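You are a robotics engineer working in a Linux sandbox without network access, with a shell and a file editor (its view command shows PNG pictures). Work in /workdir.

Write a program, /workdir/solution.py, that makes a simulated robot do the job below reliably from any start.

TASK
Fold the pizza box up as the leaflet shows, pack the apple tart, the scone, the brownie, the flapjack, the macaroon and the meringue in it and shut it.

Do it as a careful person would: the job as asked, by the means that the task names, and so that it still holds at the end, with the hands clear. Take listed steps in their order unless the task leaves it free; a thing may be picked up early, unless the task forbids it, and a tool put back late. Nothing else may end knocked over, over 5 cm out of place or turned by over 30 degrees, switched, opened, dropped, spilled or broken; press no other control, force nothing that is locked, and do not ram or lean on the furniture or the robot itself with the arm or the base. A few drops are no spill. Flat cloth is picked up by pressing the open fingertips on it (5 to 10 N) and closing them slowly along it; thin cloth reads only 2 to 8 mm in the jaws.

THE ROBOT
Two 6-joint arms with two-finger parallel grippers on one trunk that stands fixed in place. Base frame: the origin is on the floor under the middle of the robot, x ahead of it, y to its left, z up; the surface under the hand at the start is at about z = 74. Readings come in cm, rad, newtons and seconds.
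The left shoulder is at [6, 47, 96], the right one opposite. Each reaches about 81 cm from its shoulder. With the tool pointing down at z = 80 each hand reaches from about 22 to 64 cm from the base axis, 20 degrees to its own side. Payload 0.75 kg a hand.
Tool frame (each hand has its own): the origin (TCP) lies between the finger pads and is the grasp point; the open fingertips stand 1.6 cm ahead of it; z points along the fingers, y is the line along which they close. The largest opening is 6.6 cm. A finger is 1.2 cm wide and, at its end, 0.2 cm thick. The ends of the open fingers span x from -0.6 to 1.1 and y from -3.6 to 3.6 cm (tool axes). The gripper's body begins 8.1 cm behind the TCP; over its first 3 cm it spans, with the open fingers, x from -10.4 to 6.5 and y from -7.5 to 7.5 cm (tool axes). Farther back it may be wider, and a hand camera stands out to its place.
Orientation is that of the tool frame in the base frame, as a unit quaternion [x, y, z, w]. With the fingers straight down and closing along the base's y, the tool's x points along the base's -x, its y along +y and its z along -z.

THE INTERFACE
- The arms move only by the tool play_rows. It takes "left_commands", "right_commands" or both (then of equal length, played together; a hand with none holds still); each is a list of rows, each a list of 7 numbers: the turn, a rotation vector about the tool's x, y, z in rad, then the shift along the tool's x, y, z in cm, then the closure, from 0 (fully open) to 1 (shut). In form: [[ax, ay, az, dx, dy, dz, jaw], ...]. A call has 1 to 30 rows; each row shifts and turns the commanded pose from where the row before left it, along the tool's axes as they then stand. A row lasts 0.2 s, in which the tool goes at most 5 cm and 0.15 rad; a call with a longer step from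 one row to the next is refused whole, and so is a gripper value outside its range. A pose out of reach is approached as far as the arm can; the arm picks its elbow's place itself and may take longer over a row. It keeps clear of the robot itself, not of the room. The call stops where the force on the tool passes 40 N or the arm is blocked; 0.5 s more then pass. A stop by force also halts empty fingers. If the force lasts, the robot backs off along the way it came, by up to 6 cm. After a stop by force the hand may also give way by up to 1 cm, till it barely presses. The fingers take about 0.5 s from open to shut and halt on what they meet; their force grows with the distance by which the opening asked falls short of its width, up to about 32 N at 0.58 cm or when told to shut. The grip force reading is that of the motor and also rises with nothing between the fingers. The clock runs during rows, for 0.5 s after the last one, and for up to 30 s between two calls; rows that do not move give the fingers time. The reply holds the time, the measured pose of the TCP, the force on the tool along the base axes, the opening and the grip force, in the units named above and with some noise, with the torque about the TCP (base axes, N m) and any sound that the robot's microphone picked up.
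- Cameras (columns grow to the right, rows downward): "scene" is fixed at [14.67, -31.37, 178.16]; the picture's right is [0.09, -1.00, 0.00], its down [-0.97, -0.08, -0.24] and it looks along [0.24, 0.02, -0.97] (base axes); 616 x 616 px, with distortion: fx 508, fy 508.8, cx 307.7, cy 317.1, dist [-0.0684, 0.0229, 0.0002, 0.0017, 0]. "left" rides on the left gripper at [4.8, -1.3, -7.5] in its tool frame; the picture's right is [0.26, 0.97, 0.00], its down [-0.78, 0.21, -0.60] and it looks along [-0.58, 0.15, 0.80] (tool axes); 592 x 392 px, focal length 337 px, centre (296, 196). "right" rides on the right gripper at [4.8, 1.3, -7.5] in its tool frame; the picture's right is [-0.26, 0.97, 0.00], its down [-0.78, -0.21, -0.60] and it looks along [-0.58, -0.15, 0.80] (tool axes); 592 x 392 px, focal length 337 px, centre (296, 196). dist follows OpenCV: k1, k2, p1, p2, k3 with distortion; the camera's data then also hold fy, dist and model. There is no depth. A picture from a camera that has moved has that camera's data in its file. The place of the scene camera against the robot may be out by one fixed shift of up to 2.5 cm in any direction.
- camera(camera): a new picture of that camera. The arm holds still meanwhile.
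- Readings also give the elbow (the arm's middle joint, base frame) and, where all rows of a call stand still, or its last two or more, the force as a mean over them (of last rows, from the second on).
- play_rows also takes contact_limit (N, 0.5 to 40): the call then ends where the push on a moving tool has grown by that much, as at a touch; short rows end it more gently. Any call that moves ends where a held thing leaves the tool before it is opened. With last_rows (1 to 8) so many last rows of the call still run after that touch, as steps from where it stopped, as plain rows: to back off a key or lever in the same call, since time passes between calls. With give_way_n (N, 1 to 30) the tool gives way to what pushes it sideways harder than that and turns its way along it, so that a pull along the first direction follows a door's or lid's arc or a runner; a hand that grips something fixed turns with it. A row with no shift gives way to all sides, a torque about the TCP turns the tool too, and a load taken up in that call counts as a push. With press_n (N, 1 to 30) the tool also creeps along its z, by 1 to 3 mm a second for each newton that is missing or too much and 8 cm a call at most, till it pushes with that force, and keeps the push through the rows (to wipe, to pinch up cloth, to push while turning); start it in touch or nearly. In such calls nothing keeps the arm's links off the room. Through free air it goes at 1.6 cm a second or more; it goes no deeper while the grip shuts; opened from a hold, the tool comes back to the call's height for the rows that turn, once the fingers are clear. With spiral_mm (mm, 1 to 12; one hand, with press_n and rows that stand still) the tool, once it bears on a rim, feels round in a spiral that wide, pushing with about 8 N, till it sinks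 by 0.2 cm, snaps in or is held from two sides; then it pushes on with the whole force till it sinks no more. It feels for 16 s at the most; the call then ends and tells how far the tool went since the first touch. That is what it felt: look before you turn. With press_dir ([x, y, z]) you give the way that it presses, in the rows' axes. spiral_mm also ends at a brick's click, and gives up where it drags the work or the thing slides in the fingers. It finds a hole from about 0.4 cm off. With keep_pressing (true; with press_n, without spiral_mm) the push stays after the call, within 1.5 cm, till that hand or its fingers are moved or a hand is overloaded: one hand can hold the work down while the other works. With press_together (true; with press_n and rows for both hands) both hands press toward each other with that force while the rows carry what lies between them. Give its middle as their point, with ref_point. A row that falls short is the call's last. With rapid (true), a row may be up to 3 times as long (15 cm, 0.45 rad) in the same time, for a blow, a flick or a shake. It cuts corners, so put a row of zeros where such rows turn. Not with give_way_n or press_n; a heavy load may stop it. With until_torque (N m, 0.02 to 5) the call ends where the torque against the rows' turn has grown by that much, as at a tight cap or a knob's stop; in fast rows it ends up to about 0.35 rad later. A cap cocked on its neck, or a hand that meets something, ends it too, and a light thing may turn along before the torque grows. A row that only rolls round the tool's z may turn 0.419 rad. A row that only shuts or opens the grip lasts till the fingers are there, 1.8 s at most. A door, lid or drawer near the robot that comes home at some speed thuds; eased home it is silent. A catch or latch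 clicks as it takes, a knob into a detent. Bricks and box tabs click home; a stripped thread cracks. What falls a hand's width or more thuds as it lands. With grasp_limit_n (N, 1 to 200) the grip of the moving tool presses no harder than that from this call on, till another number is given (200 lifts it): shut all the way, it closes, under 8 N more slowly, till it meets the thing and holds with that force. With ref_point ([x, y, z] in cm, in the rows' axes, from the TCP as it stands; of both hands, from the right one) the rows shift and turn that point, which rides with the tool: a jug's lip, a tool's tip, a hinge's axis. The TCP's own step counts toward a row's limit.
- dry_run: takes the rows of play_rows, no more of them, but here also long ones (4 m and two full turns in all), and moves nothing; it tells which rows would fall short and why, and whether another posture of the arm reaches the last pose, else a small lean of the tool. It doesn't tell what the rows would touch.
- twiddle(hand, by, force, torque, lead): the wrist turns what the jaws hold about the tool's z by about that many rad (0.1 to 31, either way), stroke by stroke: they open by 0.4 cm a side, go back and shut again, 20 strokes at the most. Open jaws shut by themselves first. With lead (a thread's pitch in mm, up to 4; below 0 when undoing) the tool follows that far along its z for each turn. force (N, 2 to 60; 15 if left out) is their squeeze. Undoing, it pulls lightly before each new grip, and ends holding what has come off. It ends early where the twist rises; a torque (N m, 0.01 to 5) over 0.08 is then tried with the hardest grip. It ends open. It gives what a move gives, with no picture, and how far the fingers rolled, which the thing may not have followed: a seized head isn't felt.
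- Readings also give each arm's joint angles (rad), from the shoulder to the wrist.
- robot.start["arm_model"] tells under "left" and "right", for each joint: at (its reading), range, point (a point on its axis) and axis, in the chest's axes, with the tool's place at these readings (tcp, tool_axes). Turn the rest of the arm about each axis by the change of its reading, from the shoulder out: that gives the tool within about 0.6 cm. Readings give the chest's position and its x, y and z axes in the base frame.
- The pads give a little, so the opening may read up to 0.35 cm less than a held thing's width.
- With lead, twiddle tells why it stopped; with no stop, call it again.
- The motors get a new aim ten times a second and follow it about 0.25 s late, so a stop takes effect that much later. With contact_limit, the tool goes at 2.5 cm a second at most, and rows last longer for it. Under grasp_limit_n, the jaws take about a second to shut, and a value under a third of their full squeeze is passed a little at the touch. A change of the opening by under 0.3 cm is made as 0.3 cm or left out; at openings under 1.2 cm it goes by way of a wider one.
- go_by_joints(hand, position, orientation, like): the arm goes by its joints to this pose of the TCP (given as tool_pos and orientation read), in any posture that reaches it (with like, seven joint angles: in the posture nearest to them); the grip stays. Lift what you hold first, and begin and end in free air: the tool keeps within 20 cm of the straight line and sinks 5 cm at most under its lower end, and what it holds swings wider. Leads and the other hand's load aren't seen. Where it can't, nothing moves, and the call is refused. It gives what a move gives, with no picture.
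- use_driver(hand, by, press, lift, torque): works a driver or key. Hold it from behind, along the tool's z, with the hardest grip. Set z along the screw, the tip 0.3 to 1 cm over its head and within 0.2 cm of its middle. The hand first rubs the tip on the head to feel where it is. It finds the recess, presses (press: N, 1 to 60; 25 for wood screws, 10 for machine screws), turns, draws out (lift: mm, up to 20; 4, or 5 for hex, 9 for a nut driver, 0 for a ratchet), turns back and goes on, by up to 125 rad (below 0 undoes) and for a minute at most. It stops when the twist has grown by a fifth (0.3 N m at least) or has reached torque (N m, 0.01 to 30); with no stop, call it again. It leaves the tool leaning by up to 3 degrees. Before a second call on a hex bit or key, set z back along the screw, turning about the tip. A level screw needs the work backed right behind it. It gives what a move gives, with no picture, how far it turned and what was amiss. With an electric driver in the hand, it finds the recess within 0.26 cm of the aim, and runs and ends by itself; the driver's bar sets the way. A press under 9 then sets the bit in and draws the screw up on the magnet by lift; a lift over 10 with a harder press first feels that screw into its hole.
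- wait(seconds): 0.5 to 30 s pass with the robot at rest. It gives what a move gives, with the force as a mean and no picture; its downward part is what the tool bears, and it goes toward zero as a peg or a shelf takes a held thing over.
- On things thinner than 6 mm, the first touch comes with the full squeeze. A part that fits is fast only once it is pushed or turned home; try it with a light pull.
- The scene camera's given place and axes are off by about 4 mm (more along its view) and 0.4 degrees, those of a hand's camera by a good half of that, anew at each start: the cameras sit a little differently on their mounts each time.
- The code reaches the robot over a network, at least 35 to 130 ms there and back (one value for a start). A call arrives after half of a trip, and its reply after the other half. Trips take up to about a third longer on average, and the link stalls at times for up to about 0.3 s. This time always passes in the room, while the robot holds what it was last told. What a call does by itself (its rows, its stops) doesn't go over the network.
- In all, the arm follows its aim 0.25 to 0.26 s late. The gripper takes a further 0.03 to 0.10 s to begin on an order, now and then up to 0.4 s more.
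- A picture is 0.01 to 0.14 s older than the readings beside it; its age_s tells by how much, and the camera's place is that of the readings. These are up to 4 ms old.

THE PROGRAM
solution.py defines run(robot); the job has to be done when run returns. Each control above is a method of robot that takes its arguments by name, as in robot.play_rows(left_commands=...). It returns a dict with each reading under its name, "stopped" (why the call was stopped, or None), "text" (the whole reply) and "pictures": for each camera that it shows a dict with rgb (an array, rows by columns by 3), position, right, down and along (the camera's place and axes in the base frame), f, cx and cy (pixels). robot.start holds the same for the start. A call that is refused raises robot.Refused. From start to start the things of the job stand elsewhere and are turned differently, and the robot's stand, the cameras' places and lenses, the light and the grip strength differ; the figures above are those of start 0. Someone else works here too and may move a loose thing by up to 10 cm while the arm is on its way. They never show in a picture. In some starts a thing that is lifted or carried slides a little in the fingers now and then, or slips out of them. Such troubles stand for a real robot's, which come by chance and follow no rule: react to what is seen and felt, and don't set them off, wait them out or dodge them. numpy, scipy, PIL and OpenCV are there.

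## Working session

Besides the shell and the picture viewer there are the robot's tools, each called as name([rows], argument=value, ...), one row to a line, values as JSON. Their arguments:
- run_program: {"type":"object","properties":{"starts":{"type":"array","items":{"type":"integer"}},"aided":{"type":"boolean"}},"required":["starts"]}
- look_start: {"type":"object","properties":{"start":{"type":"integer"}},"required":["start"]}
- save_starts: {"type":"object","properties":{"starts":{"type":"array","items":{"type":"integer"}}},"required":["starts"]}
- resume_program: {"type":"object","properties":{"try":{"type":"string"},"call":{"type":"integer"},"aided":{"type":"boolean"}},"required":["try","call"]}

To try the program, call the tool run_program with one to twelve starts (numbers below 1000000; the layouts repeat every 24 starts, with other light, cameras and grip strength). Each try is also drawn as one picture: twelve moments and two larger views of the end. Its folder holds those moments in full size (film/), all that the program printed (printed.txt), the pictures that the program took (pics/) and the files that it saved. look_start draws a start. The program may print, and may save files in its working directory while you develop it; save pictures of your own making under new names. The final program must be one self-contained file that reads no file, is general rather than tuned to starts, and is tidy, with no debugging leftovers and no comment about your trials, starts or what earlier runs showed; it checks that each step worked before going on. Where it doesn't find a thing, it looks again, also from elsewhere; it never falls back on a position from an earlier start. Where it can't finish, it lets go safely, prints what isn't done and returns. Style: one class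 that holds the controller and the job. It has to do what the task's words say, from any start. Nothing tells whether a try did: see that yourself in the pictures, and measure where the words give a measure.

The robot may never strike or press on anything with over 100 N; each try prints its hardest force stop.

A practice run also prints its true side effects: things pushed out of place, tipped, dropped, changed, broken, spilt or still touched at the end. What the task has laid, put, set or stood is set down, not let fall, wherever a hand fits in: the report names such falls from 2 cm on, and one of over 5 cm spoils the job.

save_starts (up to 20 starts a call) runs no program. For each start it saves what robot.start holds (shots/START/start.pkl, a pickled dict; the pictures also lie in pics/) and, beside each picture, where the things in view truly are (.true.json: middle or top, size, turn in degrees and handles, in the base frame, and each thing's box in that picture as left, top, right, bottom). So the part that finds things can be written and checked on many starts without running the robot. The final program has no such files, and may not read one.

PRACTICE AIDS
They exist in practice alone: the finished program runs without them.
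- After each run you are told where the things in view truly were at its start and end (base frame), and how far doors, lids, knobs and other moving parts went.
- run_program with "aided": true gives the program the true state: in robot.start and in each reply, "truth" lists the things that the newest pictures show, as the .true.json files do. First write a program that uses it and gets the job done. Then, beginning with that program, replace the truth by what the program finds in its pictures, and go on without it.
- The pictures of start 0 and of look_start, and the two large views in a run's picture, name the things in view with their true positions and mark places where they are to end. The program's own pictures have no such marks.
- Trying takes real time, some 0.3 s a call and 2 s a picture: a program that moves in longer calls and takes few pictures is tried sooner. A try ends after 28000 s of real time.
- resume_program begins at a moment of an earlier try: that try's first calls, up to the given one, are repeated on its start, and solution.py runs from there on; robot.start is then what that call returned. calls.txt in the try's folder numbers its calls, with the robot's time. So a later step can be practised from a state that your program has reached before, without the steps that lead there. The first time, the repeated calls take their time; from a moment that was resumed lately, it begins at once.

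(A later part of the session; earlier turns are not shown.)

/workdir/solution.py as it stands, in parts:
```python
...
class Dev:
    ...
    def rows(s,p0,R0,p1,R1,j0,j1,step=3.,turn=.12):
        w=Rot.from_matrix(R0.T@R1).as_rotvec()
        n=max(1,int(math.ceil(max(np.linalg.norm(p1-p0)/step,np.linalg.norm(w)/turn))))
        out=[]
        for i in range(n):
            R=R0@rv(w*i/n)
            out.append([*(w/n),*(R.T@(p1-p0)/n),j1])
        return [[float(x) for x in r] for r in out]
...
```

```bash
cd /workdir/runs/003_start4; ls . pics; cat calls.txt | cut -c1-200; cut -c1-420 printed.txt | head -90
```

```text
.:
calls.txt
film
film.png
pics
printed.txt
solution.py

pics:
000_left.json
000_left.png
000_right.json
000_right.png
000_scene.json
000_scene.png
007_right.json
007_right.png
008_scene.json
008_scene.png
010_right.json
010_right.png
012_right.json
012_right.png
015_right.json
015_right.png
018_scene.json
018_scene.png
020_left.json
020_left.png
023_left.json
023_left.png
025_left.json
025_left.png
026_right.json
026_right.png
028_left.json
028_left.png
1 1.8 s play_rows
2 2.8 s play_rows
3 3.8 s play_rows
4 4.8 s play_rows
5 6.8 s play_rows
6 6.9 s camera
7 7.0 s camera
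8 9.2 s play_rows
9 9.3 s camera
10 11.2 s play_rows
11 11.3 s camera
12 14.1 s play_rows
13 14.2 s camera
14 17.6 s play_rows
15 18.9 s play_rows
16 19.0 s camera
17 22.8 s play_rows
18 23.0 s camera
19 26.2 s play_rows
20 26.3 s camera
21 27.7 s play_rows
22 27.8 s camera
23 27.8 s camera
24 31.2 s play_rows
25 31.3 s camera
dict_keys(['stopped', 'text', 'time', 'left_tool_pos', 'left_orientation', 'left_wrist_force', 'left_moment', 'left_opening', 'left_gripper_force', 'left_joint angles', 'left_elbow', 'right_tool_pos', 'right_orientation', 'right_wrist_force', 'right_moment', 'right_opening', 'right_gripper_force', 'right_joint angles', 'right_elbow', 'chest position', 'chest axes', 'truth', 'pictures', 'arm_model'])
[{'name': 'pizza box', 'centre': [44.1, -36.4, 74.1], 'size': [19.3, 20.3, 0.3], 'yaw': -171.0, 'tilt': 0, 'foot_top_z': [74.0, 74.3]}, {'name': 'apple tart', 'centre': [49.2, -2.2, 74.9], 'size': [4.6, 4.6, 1.8], 'yaw': -101.0, 'tilt': 0, 'foot_top_z': [74.0, 75.8]}, {'name': 'pizza box inside', 'top': [44.2, -36.6, 74.3], 'size': [16.6, 16.6], 'yaw': -171.0}, {'name': 'scone', 'centre': [34.9, -7.3, 75.2], 'size': 
move right [ 40. -38. 100.] got [ 40.1  -37.86  99.82] rot err [ 0.    0.34 -0.23] F [2.8, -0.2, 0.9] stop None []
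dict_keys(['stopped', 'text', 'time', 'left_tool_pos', 'left_orientation', 'left_wrist_force', 'left_moment', 'left_opening', 'left_gripper_force', 'left_joint angles', 'left_elbow', 'right_tool_pos', 'right_orientation', 'right_wrist_force', 'right_moment', 'right_opening', 'right_gripper_force', 'right_joint angles', 'right_elbow', "right joints allow a turn about the tool's z of", 'chest position', 'chest axes', '
time: 1.8
left_tool_pos: [34.46, 7.45, 100.85]
left_orientation: [0.002, 1.0, 0.007, -0.004]
left_wrist_force: [-0.7, 0.8, -1.0]
left_moment: [-0.04, -0.06, 0.01]
left_opening: 6.59
left_gripper_force: 0.0
left_joint angles: [0.948, 0.478, 0.0, 1.063, 0.0, 1.618, 0.942]
left_elbow: [17.09, 31.51, 119.9]
right_tool_pos: [40.1, -37.86, 99.82]
right_orientation: [0.002, 1.0, 0.0, -0.003]
right_wrist_force: [2.8, -0.2, 0.9]
right_moment: [-0.02, 0.03, 0.0]
right_opening: 6.59
right_gripper_force: 0.0
right_joint angles: [0.26, 0.005, 0.0, 1.773, 0.003, 1.372, 0.264]
right_elbow: [11.89, -45.38, 126.0]
right joints allow a turn about the tool's z of: [2.793, -3.316]
chest position: [0.01, -0.0, 96.01]
chest axes: [[1.0, 0.0, 0.0], [0.0, 1.0, 0.0], [0.0, 0.0, 1.0]]
[40.09, -37.84, 99.82] [0.002, 1.0, 0.001, -0.003] [2.6, 0.5, -0.7] 2.8
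[40.08, -37.84, 99.82] [0.002, 1.0, 0.001, -0.004] [2.8, 0.5, 0.5] 3.8
[40.07, -37.84, 99.82] [0.002, 1.0, 0.001, -0.004] [1.5, 0.6, 0.5] 4.8
move right [ 58. -35. 100.] got [ 57.41 -35.11 100.09] rot err [0.34 0.32 0.07] F [-4.2, -1.6, 0.0] stop None []
dict_keys(['stopped', 'text', 'taken', 'truth', 'pictures'])
taken
move right [ 42. -36. 100.] got [ 42.84 -35.93 100.4 ] rot err [-0.11 -1.83  0.5 ] F [0.4, 0.1, 1.2] stop None []
move right [ 46. -25.  88.] got [ 45.31 -25.17  87.6 ] rot err [-0.36  1.01 -0.03] F [-6.2, -3.0, 0.3] stop None []
move right [ 46. -55.  92.] got [ 45.79 -54.72  90.87] rot err [ 1.    1.26 -0.73] F [-1.8, 1.2, -1.8] stop None []
move right [ 40. -15. 100.] got [ 39.63 -15.26 100.12] rot err [-0.92 -0.92  0.8 ] F [-4.0, -3.8, -1.9] stop None []
move left [ 38.  -2. 100.] got [ 37.     1.12 100.53] rot err [-0.11  0.    0.  ] F [-1.5, 2.2, -0.3] stop None []
move left [ 36.   0. 100.] got [ 35.88  -0.11 100.36] rot err [-0.36 -0.69  0.1 ] F [-1.1, 0.1, 2.3] stop None []
move right [ 40. -22.  98.] got [ 40.1  -21.8   97.51] rot err [-0.65  0.32 -0.32] F [4.1, 2.4, 0.7] stop None []
move right [ 40. -22.  98.] got [ 39.96 -22.03  97.95] rot err [-0.   -0.16 -0.16] F [3.6, 2.5, 0.4] stop None []
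move right [ 40. -22.  98.] got [ 39.9  -22.09  97.99] rot err [0.11 0.34 0.34] F [0.9, 0.2, -1.1] stop None []
{'pizza box': {'name': 'pizza box', 'centre': [44.1, -36.4, 74.1], 'size': [19.3, 20.3, 0.3], 'yaw': -171.0, 'tilt': 0, 'foot_top_z': [74.0, 74.3]}, 'apple tart': {'name': 'apple tart', 'centre': [49.2, -2.2, 74.9], 'size': [4.6, 4.6, 1.8], 'yaw': -101.0, 'tilt': 0, 'foot_top_z': [74.0, 75.8]}, 'pizza box inside': {'name': 'pizza box inside', 'top': [44.2, -36.6, 74.3], 'size': [16.6, 16.6], 'yaw': -171.0}, 'scone': 
```

```bash
cd /workdir; cat > dev/mont.py <<'EOF'
import sys
from PIL import Image, ImageDraw
out=sys.argv[1]; cols=int(sys.argv[2]); sc=float(sys.argv[3]); fs=sys.argv[4:]
ims=[Image.open(f).convert('RGB') for f in fs]
ims=[i.resize((int(i.width*sc),int(i.height*sc)),Image.LANCZOS) for i in ims]
w=max(i.width for i in ims);h=max(i.height for i in ims)
M=Image.new('RGB',(w*cols,h*((len(ims)+cols-1)//cols)))
for k,i in enumerate(ims):
    ImageDraw.Draw(i).text((3,3),fs[k].split('/')[-1],fill=(255,0,0))
    M.paste(i,((k%cols)*w,(k//cols)*h))
M.save(out)
EOF
P=runs/003_start4/pics; python3 dev/mont.py tmp/a.png 3 1 $P/007_right.png $P/010_right.png $P/012_right.png $P/015_right.png $P/020_left.png $P/023_left.png $P/025_left.png $P/026_right.png $P/028_left.png
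```

```text
(no output)
```

View /workdir/tmp/a.png

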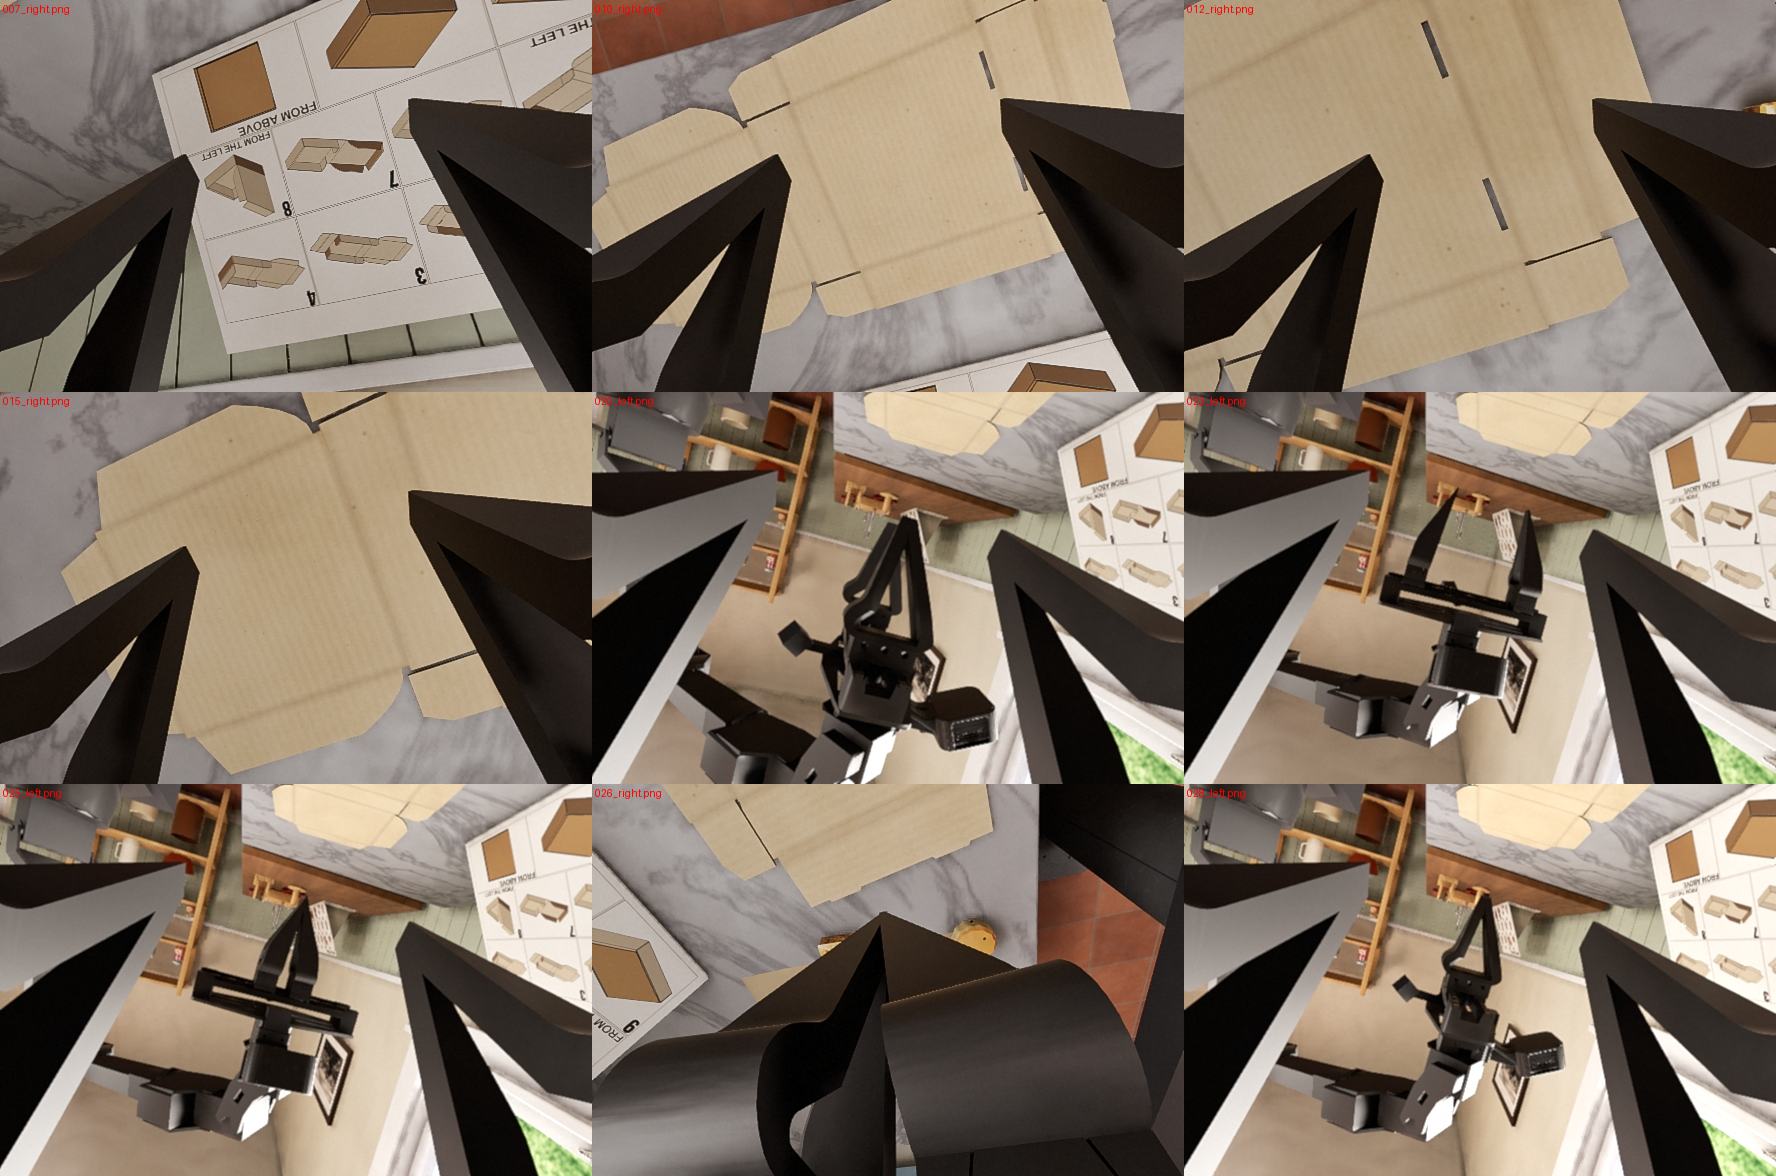

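```bash
cd /workdir; cat > dev/vis0.py <<'EOF'
import numpy as np, cv2, json
from PIL import Image
def load(path):
    c=json.load(open(path[:-4]+'.json')); c={k:(np.array(v,float) if isinstance(v,list) else v) for k,v in c.items()}
    c['rgb']=np.array(Image.open(path).convert('RGB')); return c
def project(c,P):
    d=np.asarray(P,float)-c['position']
    z=d@c['along']; x=d@c['right']/z; y=d@c['down']/z
    if 'dist' in c:
        k1,k2,p1,p2,k3=c['dist']; r=x*x+y*y; g=1+r*(k1+r*(k2+r*k3))
        x,y=x*g+2*p1*x*y+p2*(r+2*x*x),y*g+p1*(r+2*y*y)+2*p2*x*y
    return np.stack([c['f']*x+c['cx'],c.get('fy',c['f'])*y+c['cy']],-1)
def rect(c,ctr,yaw,xr,yr,s,z=74.3):
    a=np.radians(yaw); ex=np.array([np.cos(a),np.sin(a),0]); ey=np.array([-np.sin(a),np.cos(a),0])
    Y,X=np.meshgrid(np.arange(yr[0],yr[1],1/s),np.arange(xr[0],xr[1],1/s))
    P=np.array([ctr[0],ctr[1],z])+X[...,None]*ex+Y[...,None]*ey
    uv=project(c,P).astype(np.float32)
    return cv2.remap(c['rgb'],uv[...,0],uv[...,1],cv2.INTER_CUBIC)
EOF
python3 -c "
import sys; sys.path.insert(0,'dev')
from vis0 import *
ims=[]
for n in ['008_scene','010_right','012_right','015_right','026_right','018_scene']:
    c=load(f'runs/003_start4/pics/{n}.png')
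    im=rect(c,[44.1,-36.4],-171,(-18,18),(-24,42),13)
    for x in [-14.65,-9.65,9.65,14.65]: cv2.line(im,(0,int((x+18)*13)),(2000,int((x+18)*13)),(255,0,0),1)
    for y in [-15.17,-10.17,10.16,15.23]: cv2.line(im,(int((y+24)*13),0),(int((y+24)*13),2000),(255,0,0),1)
    ims.append(im)
Image.fromarray(np.vstack([np.hstack(ims[i:i+2]) for i in (0,2,4)])).save('tmp/a.png')
"
```

```text
(no output)
```

View /workdir/tmp/a.png

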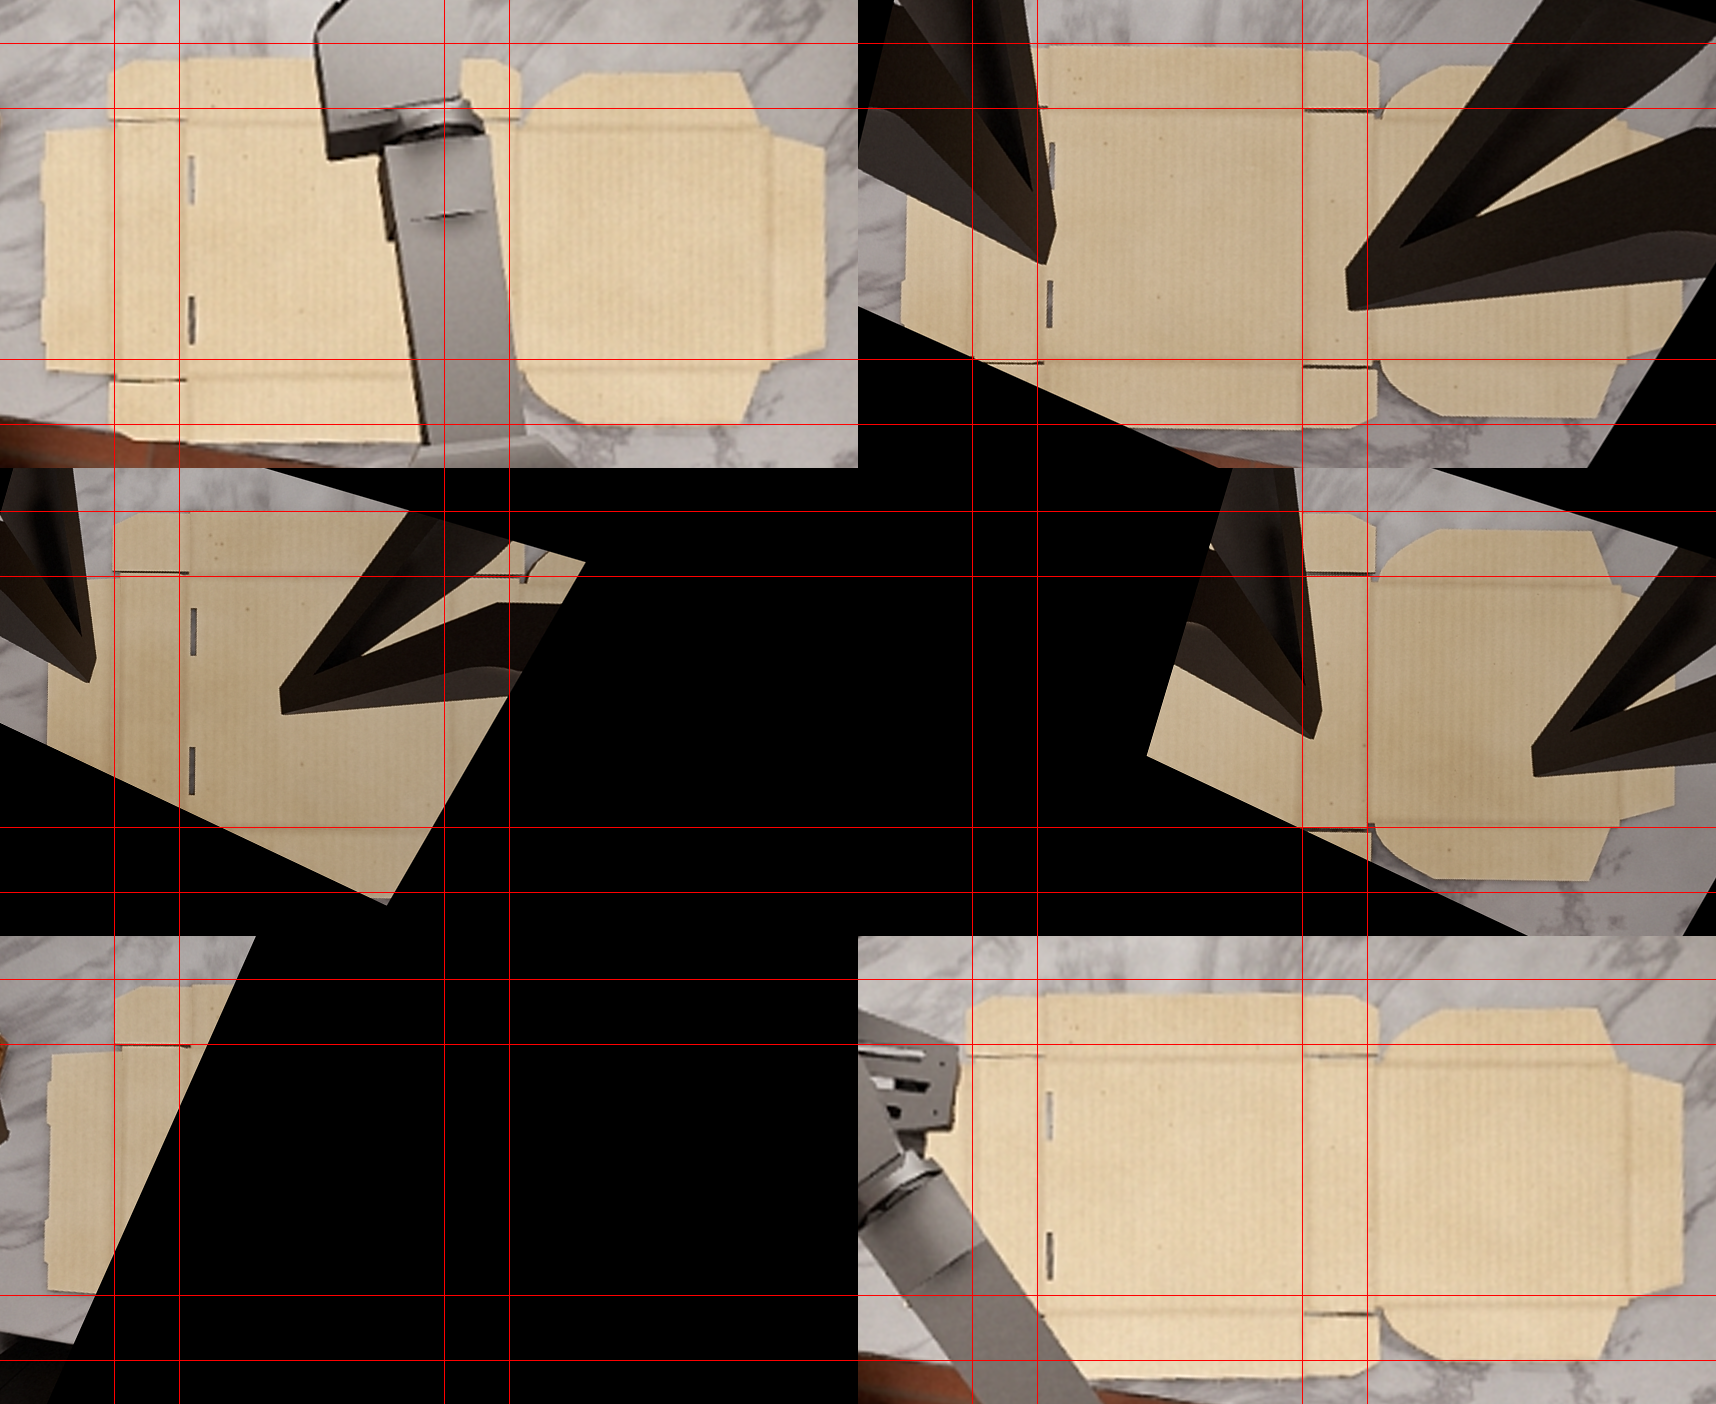

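```bash
cd /workdir; cat > dev/lib1.py <<'EOF'
import numpy as np, time, pickle, math
from scipy.spatial.transform import Rotation as Rot
np.set_printoptions(precision=2, suppress=True, linewidth=200)
def unit(v):
    v=np.asarray(v,float); return v/np.linalg.norm(v)
def rv(v): return Rot.from_rotvec(np.asarray(v,float)).as_matrix()
def rz(deg): return rv([0,0,math.radians(deg)])
def sd(a): return math.sin(math.radians(a))
def cd(a): return math.cos(math.radians(a))
DOWN=np.diag([-1.,1,-1]); UP=np.array([0,0,1.])
def A(*a): return np.array(a,float)
class Dev:
    def __init__(s,robot):
        s.robot=robot; s.last=robot.start; s.jaw={'left':0.,'right':0.}
        s.truth={}; s.n=0
        s.note(robot.start)
        s.cmd={h:s.pose(h) for h in ('left','right')}
    def note(s,r):
        if 'right_tool_pos' in r: s.last=r
        t=r.get('truth')
        if t:
            s.fresh=[x['name'] for x in t]
            for x in t: s.truth[x['name']]=x
        return r
    def pose(s,h='right'):
        return np.array(s.last[h+'_tool_pos'],float), Rot.from_quat(s.last[h+'_orientation']).as_matrix()
    def path(s,pts,h='right',step=3.,turn=.12,quiet=False,**kw):
        p0,R0=s.cmd[h]; rows=[]
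        for p1,R1,j in pts:
            p1=np.array(p1,float)
            w=Rot.from_matrix(R0.T@R1).as_rotvec()
            n=max(1,int(math.ceil(max(np.linalg.norm(p1-p0)/step,np.linalg.norm(w)/turn)-1e-6)))
            for i in range(n):
                R=R0@rv(w*i/n)
                rows.append([float(x) for x in (*(w/n),*(R.T@(p1-p0)/n),np.clip(s.jaw[h]+(j-s.jaw[h])*(i+1)/n,0,1))])
            p0,R0=p1,R1; s.jaw[h]=j
        for i in range(0,len(rows),30):
            r=s.note(s.robot.play_rows(**{h+'_commands':rows[i:i+30]},**kw)); s.n+=1
            if r['stopped']: break
        q,Q=s.pose(h)
        s.cmd[h]=(q,Q) if r['stopped'] else (p0,R0)
        if not quiet: print(f'[{s.n}] cmd',p0,'err',q-p0,'rot',np.degrees(Rot.from_matrix(Q@R0.T).as_rotvec()),'F',r[h+'_wrist_force'],'op',r[h+'_opening'],r[h+'_gripper_force'],'STOP '+str(r['stopped']) if r['stopped'] else '', [l for l in r['text'].split('\n') if 'sound' in l or 'hear' in l] or '')
        return r
    def move(s,p,R=None,h='right',jaw=None,**kw):
        return s.path([(p,s.cmd[h][1] if R is None else R,s.jaw[h] if jaw is None else jaw)],h,**kw)
    def look(s,cam='right',show=True):
        r=s.note(s.robot.camera(camera=cam)); s.n+=1
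        if show and s.truth:
            b=s.truth['pizza box']
            print(f'   [{s.n}] {cam}: box',b['centre'],b['yaw'],'tilt',b['tilt'],{k[10:]:v['now'] for k,v in s.truth.items() if 'now' in v and k in s.fresh and abs(v['now'])>.4})
        return r['pictures'][cam]
    def box(s):
        b=s.truth['pizza box']; return A(*b['centre'][:2],74.),rz(b['yaw'])
def frame(n,tilt,sign=1):
    """outer finger toward n; the fingers point inward by tilt"""
    z=-sd(tilt)*n-cd(tilt)*UP; y=sign*(cd(tilt)*n-sd(tilt)*UP)
    return np.column_stack([np.cross(y,z),y,z])
def jaw_for(op): return float(np.clip(1-op/6.6,0,1))
def tcp(tip,R,side,op): return tip-R@A(0,side*op/2,1.6)
EOF
cat dev/lib1.py > solution.py; cat >> solution.py <<'EOF'
def run(robot):
    d=Dev(robot)
    c,B=d.box(); n=B[:,0]
    sign=-1
    R=frame(n,25,sign)
    P=lambda x,z,y=0: c+B@A(x,y,z)
    d.move(tcp(P(16,12),R,sign,6.6),R)
    d.move(tcp(P(16,2),R,sign,6.6),R)
    d.look()
    r=d.move(tcp(P(16,-1.5),R,sign,6.6),R,step=.3,contact_limit=4); print(r['text'])
    q,Q=d.pose(); tip=q+Q@A(0,sign*3.3,1.6); print('tip',B.T@(tip-c))
    z0=tip[2]-74
    d.look()
    d.move(tcp(P(16,z0),R,sign,6.6),R)
    for x in (15,14.3,13.6):
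        d.move(tcp(P(x,z0-.1),R,sign,6.6),R,step=.3); d.look()
    for x,z in ((13.4,.5),(13.2,1),(12.6,1.5),(11.8,2),(11,2.5),(10,3),(9,3.5),(8,3.5)):
        d.move(tcp(P(x,z0+z),R,sign,6.6),R,step=.3); d.look()
    d.look('scene')
    d.move(tcp(P(16,5),R,sign,6.6),R,step=1); d.look()
    d.move(tcp(P(16,15),R,sign,6.6),R); d.look()
EOF
```

```text
(no output)
```

run_program(starts=[5], aided=true)

```text
start 5: the program ran to its end; ended at 27 s after 33 calls; force stops 0; side effects: none; picture: runs/004_start5/film.png
truly, at the start (base frame, cm): pizza box middle [46.6, -36.6, 74.1], turned -177.0 degrees; apple tart middle [35.1, 6.3, 74.9], turned -94.0 degrees; pizza box inside top [46.6, -36.7, 74.3], turned -177.0 degrees; scone middle [33.6, -4.1, 75.2], turned -60.0 degrees; brownie middle [44.7, 5.3, 75.0], turned -99.0 degrees; flapjack middle [44.0, -8.6, 74.9], turned -11.0 degrees; macaroon middle [58.8, -7.7, 75.2], turned -88.0 degrees; meringue middle [50.1, -2.5, 75.2], turned -104.0 degrees; pizza box right front ear middle [33.9, -24.4, 74.1], turned to -0.0 degrees (shut 90.0, open 0.0); pizza box front wall middle [46.0, -23.9, 74.1], turned to -0.0 degrees (shut 90.0, open 0.0); pizza box wall top middle [45.9, -21.1, 74.1], turned to -0.0 degrees (shut 90.0, open 0.0); pizza box inner wall middle [45.7, -18.3, 74.1], turned to 0.0 degrees (shut 90.0, open 0.0); pizza box right side middle [34.4, -37.1, 74.1], turned to 0.0 degrees (shut 90.0, open 0.0); pizza box left front ear middle [58.1, -23.3, 74.1], turned to -0.0 degrees (shut 90.0, open 0.0); pizza box right back ear middle [35.0, -49.7, 74.1], turned to 0.0 degrees (shut 90.0, open 0.0); pizza box left side middle [58.7, -36.0, 74.1], turned to 0.0 degrees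 (shut 90.0, open 0.0)
truly, at the end (base frame, cm): pizza box middle [46.6, -36.6, 74.1], turned -177.0 degrees; apple tart middle [35.1, 6.3, 74.9], turned -94.0 degrees; scone middle [33.6, -4.1, 75.2], turned -60.0 degrees; brownie middle [44.7, 5.3, 75.0], turned -99.0 degrees; flapjack middle [44.0, -8.6, 74.9], turned -11.0 degrees; macaroon middle [58.8, -7.7, 75.2], turned -88.0 degrees; meringue middle [50.1, -2.5, 75.2], turned -104.0 degrees; pizza box right side middle [34.4, -37.1, 74.1], turned to 0.0 degrees (shut 90.0, open 0.0); pizza box right back ear middle [35.0, -49.7, 74.1], turned to 0.0 degrees (shut 90.0, open 0.0); pizza box right front ear middle [33.9, -24.4, 74.1], turned to -0.0 degrees (shut 90.0, open 0.0); pizza box back wall middle [47.1, -49.2, 74.1], turned to -0.0 degrees (shut 90.0, open 0.0); pizza box front wall middle [46.0, -23.9, 74.1], turned to -0.0 degrees (shut 90.0, open 0.0); pizza box wall top middle [45.9, -21.1, 74.1], turned to -0.0 degrees (shut 90.0, open 0.0); pizza box inner wall middle [45.7, -18.3, 74.1], turned to 0.0 degrees (shut 90.0, open 0.0); pizza box right lid wing middle [36.5, -62.2, 74.1], turned to 0.0 degrees (shut 90.0, open 0.0); pizza box left side middle [58.7, -36.0, 74.1], turned to 0.0 degrees (shut 90.0, open 0.0)
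truly, parts that move: pizza box right front ear turns from 90 (shut) to 0 (open) degrees: -0 at the start, -0 to -0 on the way, -0 at the end; pizza box front wall turns from 90 (shut) to 0 (open) degrees: -0 at the start, -0 to -0 on the way, -0 at the end; pizza box wall top turns from 90 (shut) to 0 (open) degrees: -0 at the start, -0 to -0 on the way, -0 at the end; pizza box inner wall turns from 90 (shut) to 0 (open) degrees: 0 at the start, 0 to 0 on the way, 0 at the end; pizza box right side turns from 90 (shut) to 0 (open) degrees: 0 at the start, 0 to 0 on the way, 0 at the end; pizza box left front ear turns from 90 (shut) to 0 (open) degrees: -0 at the start, -0 to -0 on the way, -0 at the end; pizza box right back ear turns from 90 (shut) to 0 (open) degrees: 0 at the start, 0 to 0 on the way, 0 at the end; pizza box left side turns from 90 (shut) to 0 (open) degrees: 0 at the start, 0 to 0 on the way, 0 at the end
1, 0.01, 96.0]
chest axes: [[1.0, 0.0, 0.0], [0.0, 1.0, 0.0], [0.0, 0.0, 1.0]]
tip [15.97 -0.    4.06]
   [5] right: box [46.6, -36.6, 74.1] -177.0 tilt 0 {}
[6] cmd [ 32.93 -37.32  80.91] err [-0.06  0.02  4.98] rot [-0.24  1.15  0.19] F [0.6, 0.1, -1.8] op 6.6 0.0  
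[7] cmd [ 33.93 -37.26  80.81] err [-0.1   0.07  5.36] rot [-0.02  0.82 -0.01] F [-2.3, -0.7, 0.5] op 6.6 0.1  
   [8] right: box [46.6, -36.6, 74.1] -177.0 tilt 0 {}
[9] cmd [ 34.63 -37.23  80.81] err [-0.24  0.02  5.26] rot [-0.1   0.9  -0.03] F [-3.0, -0.2, 0.5] op 6.6 0.1  
   [10] right: box [46.6, -36.6, 74.1] -177.0 tilt 0 {}
[11] cmd [ 35.33 -37.19  80.81] err [-0.12  0.08  5.33] rot [-0.02  0.82 -0.01] F [-2.8, -1.2, 0.7] op 6.6 0.0  
   [12] right: box [46.6, -36.6, 74.1] -177.0 tilt 0 {}
[13] cmd [ 35.53 -37.18  81.41] err [-0.11  0.13  4.96] rot [0.03 1.08 0.09] F [-0.4, -0.5, -1.9] op 6.6 0.0  
   [14] right: box [46.6, -36.6, 74.1] -177.0 tilt 0 {}
[15] cmd [ 35.73 -37.17  81.91] err [-0.21  0.03  4.75] rot [-0.15  1.41  0.13] F [-0.6, -0.6, -1.9] op 6.6 0.1  
   [16] right: box [46.6, -36.6, 74.1] -177.0 tilt 0 {}
[17] cmd [ 36.33 -37.14  82.41] err [-0.25  0.06  4.8 ] rot [-0.07  1.33  0.15] F [0.4, 0.4, -3.1] op 6.6 0.0  
   [18] right: box [46.6, -36.6, 74.1] -177.0 tilt 0 {}
[19] cmd [ 37.13 -37.1   82.91] err [-0.13  0.11  5.14] rot [0.2  0.76 0.12] F [-1.5, -0.8, -0.9] op 6.6 0.1  
   [20] right: box [46.6, -36.6, 74.1] -177.0 tilt 0 {}
[21] cmd [ 37.93 -37.05  83.41] err [-0.17  0.05  5.21] rot [0.21 0.57 0.12] F [-1.4, -0.7, 0.1] op 6.6 0.1  
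   [22] right: box [46.6, -36.6, 74.1] -177.0 tilt 0 {}
[23] cmd [ 38.93 -37.    83.91] err [-0.13  0.21  5.14] rot [0.19 0.59 0.2 ] F [-2.3, -1.0, -0.5] op 6.6 0.0  
   [24] right: box [46.6, -36.6, 74.1] -177.0 tilt 0 {}
[25] cmd [ 39.92 -36.95  84.41] err [-0.11  0.19  5.2 ] rot [0.21 0.57 0.12] F [-2.6, -1.2, -1.2] op 6.6 0.1  
   [26] right: box [46.6, -36.6, 74.1] -177.0 tilt 0 {}
[27] cmd [ 40.92 -36.9   84.41] err [-0.11  0.17  5.13] rot [0.21 0.57 0.12] F [-3.4, -1.2, 0.0] op 6.6 0.0  
   [28] right: box [46.6, -36.6, 74.1] -177.0 tilt 0 {}
   [29] scene: box [46.6, -36.6, 74.1] -177.0 tilt 0 {}
[30] cmd [ 32.93 -37.32  81.84] err [0.21 0.03 5.21] rot [-0.13  0.99 -0.28] F [2.1, 0.3, -0.6] op 6.6 0.1  
   [31] right: box [46.6, -36.6, 74.1] -177.0 tilt 0 {}
[32] cmd [ 32.93 -37.32  91.84] err [-0.11  0.13  4.7 ] rot [-0.2   1.15  0.03] F [0.4, 1.3, -2.0] op 6.6 0.1  
   [33] right: box [46.6, -36.6, 74.1] -177.0 tilt 0 {}
```

```bash
cd /workdir/runs/004_start5; head -30 printed.txt | cut -c1-300
```

```text
[1] cmd [ 32.93 -37.32  88.84] err [-0.08  0.15  0.13] rot [ 0.21 -0.08  0.2 ] F [1.2, 1.9, 0.3] op 6.6 0.0  
[2] cmd [ 32.93 -37.32  78.84] err [0.26 0.17 2.6 ] rot [ 0.31 -0.49  0.14] F [0.1, 1.5, 0.4] op 6.6 0.1  
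   [3] right: box [46.6, -36.6, 74.1] -177.0 tilt 0 {}
[4] cmd [ 32.93 -37.32  75.34] err [0.05 0.05 5.55] rot [-0.25  0.4   0.68] F [-0.3, 0.1, 1.3] op 6.6 0.0  
time: 6.2
left_tool_pos: [28.6, 3.41, 104.74]
left_orientation: [0.003, 1.0, 0.008, -0.003]
left_wrist_force: [-1.6, 3.4, -1.6]
left_moment: [-0.07, -0.02, 0.01]
left_opening: 6.6
left_gripper_force: 0.1
left_joint angles: [1.093, 0.515, 0.0, 0.871, 0.0, 1.773, 1.086]
left_elbow: [15.21, 29.3, 119.21]
right_tool_pos: [32.98, -37.27, 80.89]
right_orientation: [0.668, 0.713, 0.154, 0.147]
right_wrist_force: [-0.3, 0.1, 1.3]
right_moment: [-0.13, -0.02, -0.08]
right_opening: 6.6
right_gripper_force: 0.0
right_joint angles: [0.461, 0.04, 0.0, 2.627, -1.136, 0.18, 3.061]
right_elbow: [12.4, -43.81, 125.72]
right hand out of reach, approached as far as the arm can: row 3 (row 3: joint 6 at its end (1 is at the shoulder); short by 0.5 cm and 0.017 rad)
right joints allow a turn about the tool's z of: [0.0, -6.109]
chest position: [0.01, 0.01, 96.0]
chest axes: [[1.0, 0.0, 0.0], [0.0, 1.0, 0.0], [0.0, 0.0, 1.0]]
tip [15.97 -0.    4.06]
   [5] right: box [46.6, -36.6, 74.1] -177.0 tilt 0 {}
[6] cmd [ 32.93 -37.32  80.91] err [-0.06  0.02  4.98] rot [-0.24  1.15  0.19] F [0.6, 0.1, -1.8] op 6.6 0.0  
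[7] cmd [ 33.93 -37.26  80.81] err [-0.1   0.07  5.36] rot [-0.02  0.82 -0.01] F [-2.3, -0.7, 0.5] op 6.6 0.1  
   [8] right: box [46.6, -36.6, 74.1] -177.0 tilt 0 {}
```

```bash
cd /workdir; cat > dev/kin.py <<'EOF'
def rx_(a): c,s=math.cos(a),math.sin(a); return np.array([[1,0,0],[0,c,-s],[0,s,c]])
def ry_(a): c,s=math.cos(a),math.sin(a); return np.array([[c,0,s],[0,1,0],[-s,0,c]])
def rz_(a): c,s=math.cos(a),math.sin(a); return np.array([[c,-s,0],[s,c,0],[0,0,1]])
L1,L2,L3,OFF=30.594,30.0,19.97,0.1974
LIM=np.array([[-3.054,3.054],[-1.815,1.2217],[0.035,3.1067],[-3.054,3.054],[-1.8326,2.199],[-3.054,3.054]])
TOOLC=np.array([[0,0,1.],[0,1,0],[-1,0,0]])
def fk(q,h='right'):
    m=1 if h=='right' else -1
    q1,q2,q3,q4,q5,q6=q; ph=q2+q3-math.pi/2
    Rw=rz_(m*q1)
    w=A(6,-47*m,96)+Rw@A(L1*math.sin(q2+OFF)+L2*math.cos(ph),0,L1*math.cos(q2+OFF)-L2*math.sin(ph))
    R=Rw@ry_(ph)@rx_(m*q4)@ry_(q5)@rx_(m*q6)@TOOLC
    return w+L3*R[:,2],R
def ik(p,R,h='right',near=None):
    m=1 if h=='right' else -1
    w=np.asarray(p)-L3*R[:,2]-A(6,-47*m,96)
    q1=math.atan2(w[1],w[0]); r=math.hypot(w[0],w[1]); D=math.hypot(r,w[2])
    if D>L1+L2-1e-6 or D<2: return None
    up=math.atan2(r,w[2])-math.acos((L1*L1+D*D-L2*L2)/(2*L1*D))
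    ph=math.atan2(L1*math.cos(up)-w[2],r-L1*math.sin(up))
    q2=up-OFF; q3=ph-q2+math.pi/2
    M=(rz_(q1)@ry_(ph)).T@R@TOOLC.T
    q5=math.acos(np.clip(M[0,0],-1,1)); q4=math.atan2(M[1,0],-M[2,0]); q6=math.atan2(M[0,1],M[0,2])
    sols=[A(m*q1,q2,q3,m*q4,q5,m*q6),A(m*q1,q2,q3,m*q4+math.pi,-q5,m*q6+math.pi)]
    if near is None: return sols[0]
    for s in sols:
        for i in (3,5): s[i]+=2*math.pi*round((near[i]-s[i])/(2*math.pi))
    return min(sols,key=lambda s:np.abs(s-near).sum())
def margin(q): return -9 if q is None else float(np.min(np.minimum(q-LIM[:,0],LIM[:,1]-q)))
def six(j): return np.delete(np.array(j,float),2)
EOF
cat dev/lib1.py dev/kin.py > tmp/t.py; cat >> tmp/t.py <<'EOF'
for h,j,p,o in [('right',[0.461, 0.04, 0.0, 2.627, -1.136, 0.18, 3.061],[32.98, -37.27, 80.89],[0.668, 0.713, 0.154, 0.147]),('left',[1.093, 0.515, 0.0, 0.871, 0.0, 1.773, 1.086],[28.6, 3.41, 104.74],[0.003, 1.0, 0.008, -0.003])]:
    P,R=fk(six(j),h); print(P-p,Rot.from_matrix(R).as_quat(),o, ik(p,Rot.from_quat(o).as_matrix(),h))
for x in (28,32,37,42,48,55,60,64):
  for nx in (-1,1):
    for tilt in (0,25,45):
        print(x,nx,tilt,[ik(tcp(A(x,-35,74),frame(A(nx,0,0),tilt,s),s,6.6),frame(A(nx,0,0),tilt,s)) for s in (1,-1)])
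EOF
python3 tmp/t.py
```

```text
[ 0.03  0.06 -0.  ] [0.67 0.71 0.15 0.15] [0.668, 0.713, 0.154, 0.147] [ 0.46  0.04  2.63 -1.14  0.18  3.07]
[-0.   -0.05 -0.04] [ 0.    1.    0.01 -0.  ] [0.003, 1.0, 0.008, -0.003] [ 1.09  0.51  0.87 -0.    1.77  1.09]
28 -1 0 [array([ 0.44,  0.32,  2.38,  0.  ,  0.45, -1.13]), array([0.44, 0.32, 2.38, 0.  , 0.45, 2.01])]
28 -1 25 [array([ 0.65,  0.22,  2.67, -1.94,  0.28,  0.98]), array([ 0.65,  0.22,  2.67, -1.94,  0.28, -2.16])]
28 -1 45 [array([ 0.92,  0.39,  2.82, -2.26,  0.82,  1.64]), array([ 0.92,  0.39,  2.82, -2.26,  0.82, -1.51])]
28 1 0 [array([0.57, 0.22, 2.59, 0.  , 0.33, 2.14]), array([ 0.57,  0.22,  2.59,  0.  ,  0.33, -1.  ])]
28 1 25 [array([0.4 , 0.38, 2.28, 0.21, 0.89, 1.8 ]), array([ 0.4 ,  0.38,  2.28,  0.21,  0.89, -1.34])]
28 1 45 [array([0.33, 0.59, 2.02, 0.24, 1.29, 1.74]), array([ 0.33,  0.59,  2.02,  0.24,  1.29, -1.4 ])]
32 -1 0 [array([ 0.39,  0.38,  2.24,  0.  ,  0.52, -1.18]), array([0.39, 0.38, 2.24, 0.  , 0.52, 1.96])]
32 -1 25 [array([ 0.54,  0.27,  2.55, -1.81,  0.23,  0.75]), array([ 0.54,  0.27,  2.55, -1.81,  0.23, -2.39])]
32 -1 45 [array([ 0.74,  0.38,  2.73, -2.38,  0.76,  1.54]), array([ 0.74,  0.38,  2.73, -2.38,  0.76, -1.6 ])]
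32 1 0 [array([0.49, 0.28, 2.46, 0.  , 0.4 , 2.06]), array([ 0.49,  0.28,  2.46,  0.  ,  0.4 , -1.08])]
32 1 25 [array([0.36, 0.45, 2.14, 0.18, 0.98, 1.8 ]), array([ 0.36,  0.45,  2.14,  0.18,  0.98, -1.35])]
32 1 45 [array([0.3 , 0.66, 1.85, 0.21, 1.39, 1.75]), array([ 0.3 ,  0.66,  1.85,  0.21,  1.39, -1.39])]
37 -1 0 [array([ 0.34,  0.47,  2.05,  0.  ,  0.62, -1.23]), array([0.34, 0.47, 2.05, 0.  , 0.62, 1.91])]
37 -1 25 [array([ 0.45,  0.33,  2.39, -1.47,  0.19,  0.31]), array([ 0.45,  0.33,  2.39, -1.47,  0.19, -2.83])]
37 -1 45 [array([ 0.59,  0.4 ,  2.59, -2.46,  0.67,  1.44]), array([ 0.59,  0.4 ,  2.59, -2.46,  0.67, -1.7 ])]
37 1 0 [array([0.41, 0.36, 2.3 , 0.  , 0.49, 1.98]), array([ 0.41,  0.36,  2.3 ,  0.  ,  0.49, -1.16])]
37 1 25 [array([0.31, 0.54, 1.94, 0.15, 1.08, 1.79]), array([ 0.31,  0.54,  1.94,  0.15,  1.08, -1.36])]
37 1 45 [array([0.27, 0.76, 1.63, 0.19, 1.52, 1.75]), array([ 0.27,  0.76,  1.63,  0.19,  1.52, -1.39])]
42 -1 0 [array([ 0.3 ,  0.57,  1.85,  0.  ,  0.72, -1.27]), array([0.3 , 0.57, 1.85, 0.  , 0.72, 1.87])]
42 -1 25 [array([ 0.38,  0.41,  2.22, -1.  ,  0.19, -0.23]), array([ 0.38,  0.41,  2.22, -1.  ,  0.19,  2.91])]
42 -1 45 [array([ 0.48,  0.44,  2.44, -2.48,  0.56,  1.35]), array([ 0.48,  0.44,  2.44, -2.48,  0.56, -1.8 ])]
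42 1 0 [array([0.35, 0.44, 2.11, 0.  , 0.59, 1.92]), array([ 0.35,  0.44,  2.11,  0.  ,  0.59, -1.22])]
42 1 25 [array([0.28, 0.64, 1.72, 0.12, 1.2 , 1.78]), array([ 0.28,  0.64,  1.72,  0.12,  1.2 , -1.36])]
42 1 45 [array([0.24, 0.88, 1.36, 0.17, 1.66, 1.76]), array([ 0.24,  0.88,  1.36,  0.17,  1.66, -1.38])]
48 -1 0 [array([ 0.26,  0.7 ,  1.57,  0.  ,  0.87, -1.31]), array([0.26, 0.7 , 1.57, 0.  , 0.87, 1.83])]
48 -1 25 [array([ 0.32,  0.52,  1.99, -0.56,  0.26, -0.73]), array([ 0.32,  0.52,  1.99, -0.56,  0.26,  2.41])]
48 -1 45 [array([ 0.39,  0.51,  2.24, -2.46,  0.44,  1.22]), array([ 0.39,  0.51,  2.24, -2.46,  0.44, -1.92])]
48 1 0 [array([0.3 , 0.56, 1.87, 0.  , 0.71, 1.87]), array([ 0.3 ,  0.56,  1.87,  0.  ,  0.71, -1.27])]
48 1 25 [array([0.24, 0.79, 1.42, 0.1 , 1.36, 1.77]), array([ 0.24,  0.79,  1.42,  0.1 ,  1.36, -1.37])]
48 1 45 [array([0.22, 1.08, 0.95, 0.16, 1.88, 1.77]), array([ 0.22,  1.08,  0.95,  0.16,  1.88, -1.37])]
55 -1 0 [array([ 0.23,  0.9 ,  1.16,  0.  ,  1.07, -1.35]), array([0.23, 0.9 , 1.16, 0.  , 1.07, 1.8 ])]
55 -1 25 [array([ 0.27,  0.66,  1.69, -0.31,  0.39, -1.04]), array([ 0.27,  0.66,  1.69, -0.31,  0.39,  2.1 ])]
55 -1 45 [array([ 0.32,  0.61,  1.97, -2.29,  0.3 ,  0.98]), array([ 0.32,  0.61,  1.97, -2.29,  0.3 , -2.17])]
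55 1 0 [array([0.26, 0.71, 1.55, 0.  , 0.88, 1.83]), array([ 0.26,  0.71,  1.55,  0.  ,  0.88, -1.31])]
55 1 25 [array([0.21, 1.02, 0.94, 0.09, 1.6 , 1.77]), array([ 0.21,  1.02,  0.94,  0.09,  1.6 , -1.37])]
55 1 45 [None, None]
60 -1 0 [array([ 0.21,  1.12,  0.72,  0.  ,  1.3 , -1.36]), array([0.21, 1.12, 0.72, 0.  , 1.3 , 1.78])]
60 -1 25 [array([ 0.25,  0.78,  1.43, -0.21,  0.51, -1.16]), array([ 0.25,  0.78,  1.43, -0.21,  0.51,  1.98])]
60 -1 45 [array([ 0.28,  0.7 ,  1.76, -1.98,  0.22,  0.62]), array([ 0.28,  0.7 ,  1.76, -1.98,  0.22, -2.52])]
60 1 0 [array([0.23, 0.85, 1.27, 0.  , 1.02, 1.8 ]), array([ 0.23,  0.85,  1.27,  0.  ,  1.02, -1.34])]
60 1 25 [None, None]
60 1 45 [None, None]
64 -1 0 [None, None]
64 -1 25 [array([ 0.23,  0.9 ,  1.19, -0.16,  0.63, -1.23]), array([ 0.23,  0.9 ,  1.19, -0.16,  0.63,  1.91])]
64 -1 45 [array([ 0.26,  0.79,  1.57, -1.5 ,  0.18,  0.11]), array([ 0.26,  0.79,  1.57, -1.5 ,  0.18, -3.03])]
64 1 0 [array([0.22, 0.99, 0.98, 0.  , 1.17, 1.79]), array([ 0.22,  0.99,  0.98,  0.  ,  1.17, -1.35])]
64 1 25 [None, None]
64 1 45 [None, None]
```

```bash
cd /workdir; python3 - <<'EOF'
s=open('dev/lib1.py').read()
s=s.replace("            if r['stopped']: break\n","            short=[l for l in r['text'].split('\\n') if 'out of reach' in l]\n            if short: print('   !!',short)\n            if r['stopped'] or short: break\n").replace("(q,Q) if r['stopped'] else","(q,Q) if r['stopped'] or short else")
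open('dev/lib1.py','w').write(s)
EOF
cat dev/lib1.py dev/kin.py > solution.py; cat >> solution.py <<'EOF'
def run(robot):
    d=Dev(robot)
    c,B=d.box(); n=B[:,0]
    sign=1
    R=frame(n,25,sign)
    P=lambda x,z,y=0: c+B@A(x,y,z)
    d.move(tcp(P(16,14),frame(n,0,sign),sign,6.6),frame(n,0,sign))
    d.move(tcp(P(16,2),R,sign,6.6),R)
    d.look()
    r=d.move(tcp(P(16,-1.5),R,sign,6.6),R,step=.3,contact_limit=4)
    q,Q=d.pose(); tip=q+Q@A(0,sign*3.3,1.6); print('tip',B.T@(tip-c))
    z0=tip[2]-74
    d.look()
    d.move(tcp(P(16,z0),R,sign,6.6),R)
    for x in (15,14.3,13.6):
        d.move(tcp(P(x,z0-.1),R,sign,6.6),R,step=.3); d.look()
    for x,z in ((13.4,.5),(13.2,1),(12.6,1.5),(11.8,2),(11,2.5),(10,3),(9,3.5),(8,3.5)):
        d.move(tcp(P(x,z0+z),R,sign,6.6),R,step=.3); d.look()
    d.look('scene')
    d.move(tcp(P(16,5),R,sign,6.6),R,step=1); d.look()
    d.move(tcp(P(16,15),R,sign,6.6),R); d.look()
EOF
```

```text
(no output)
```

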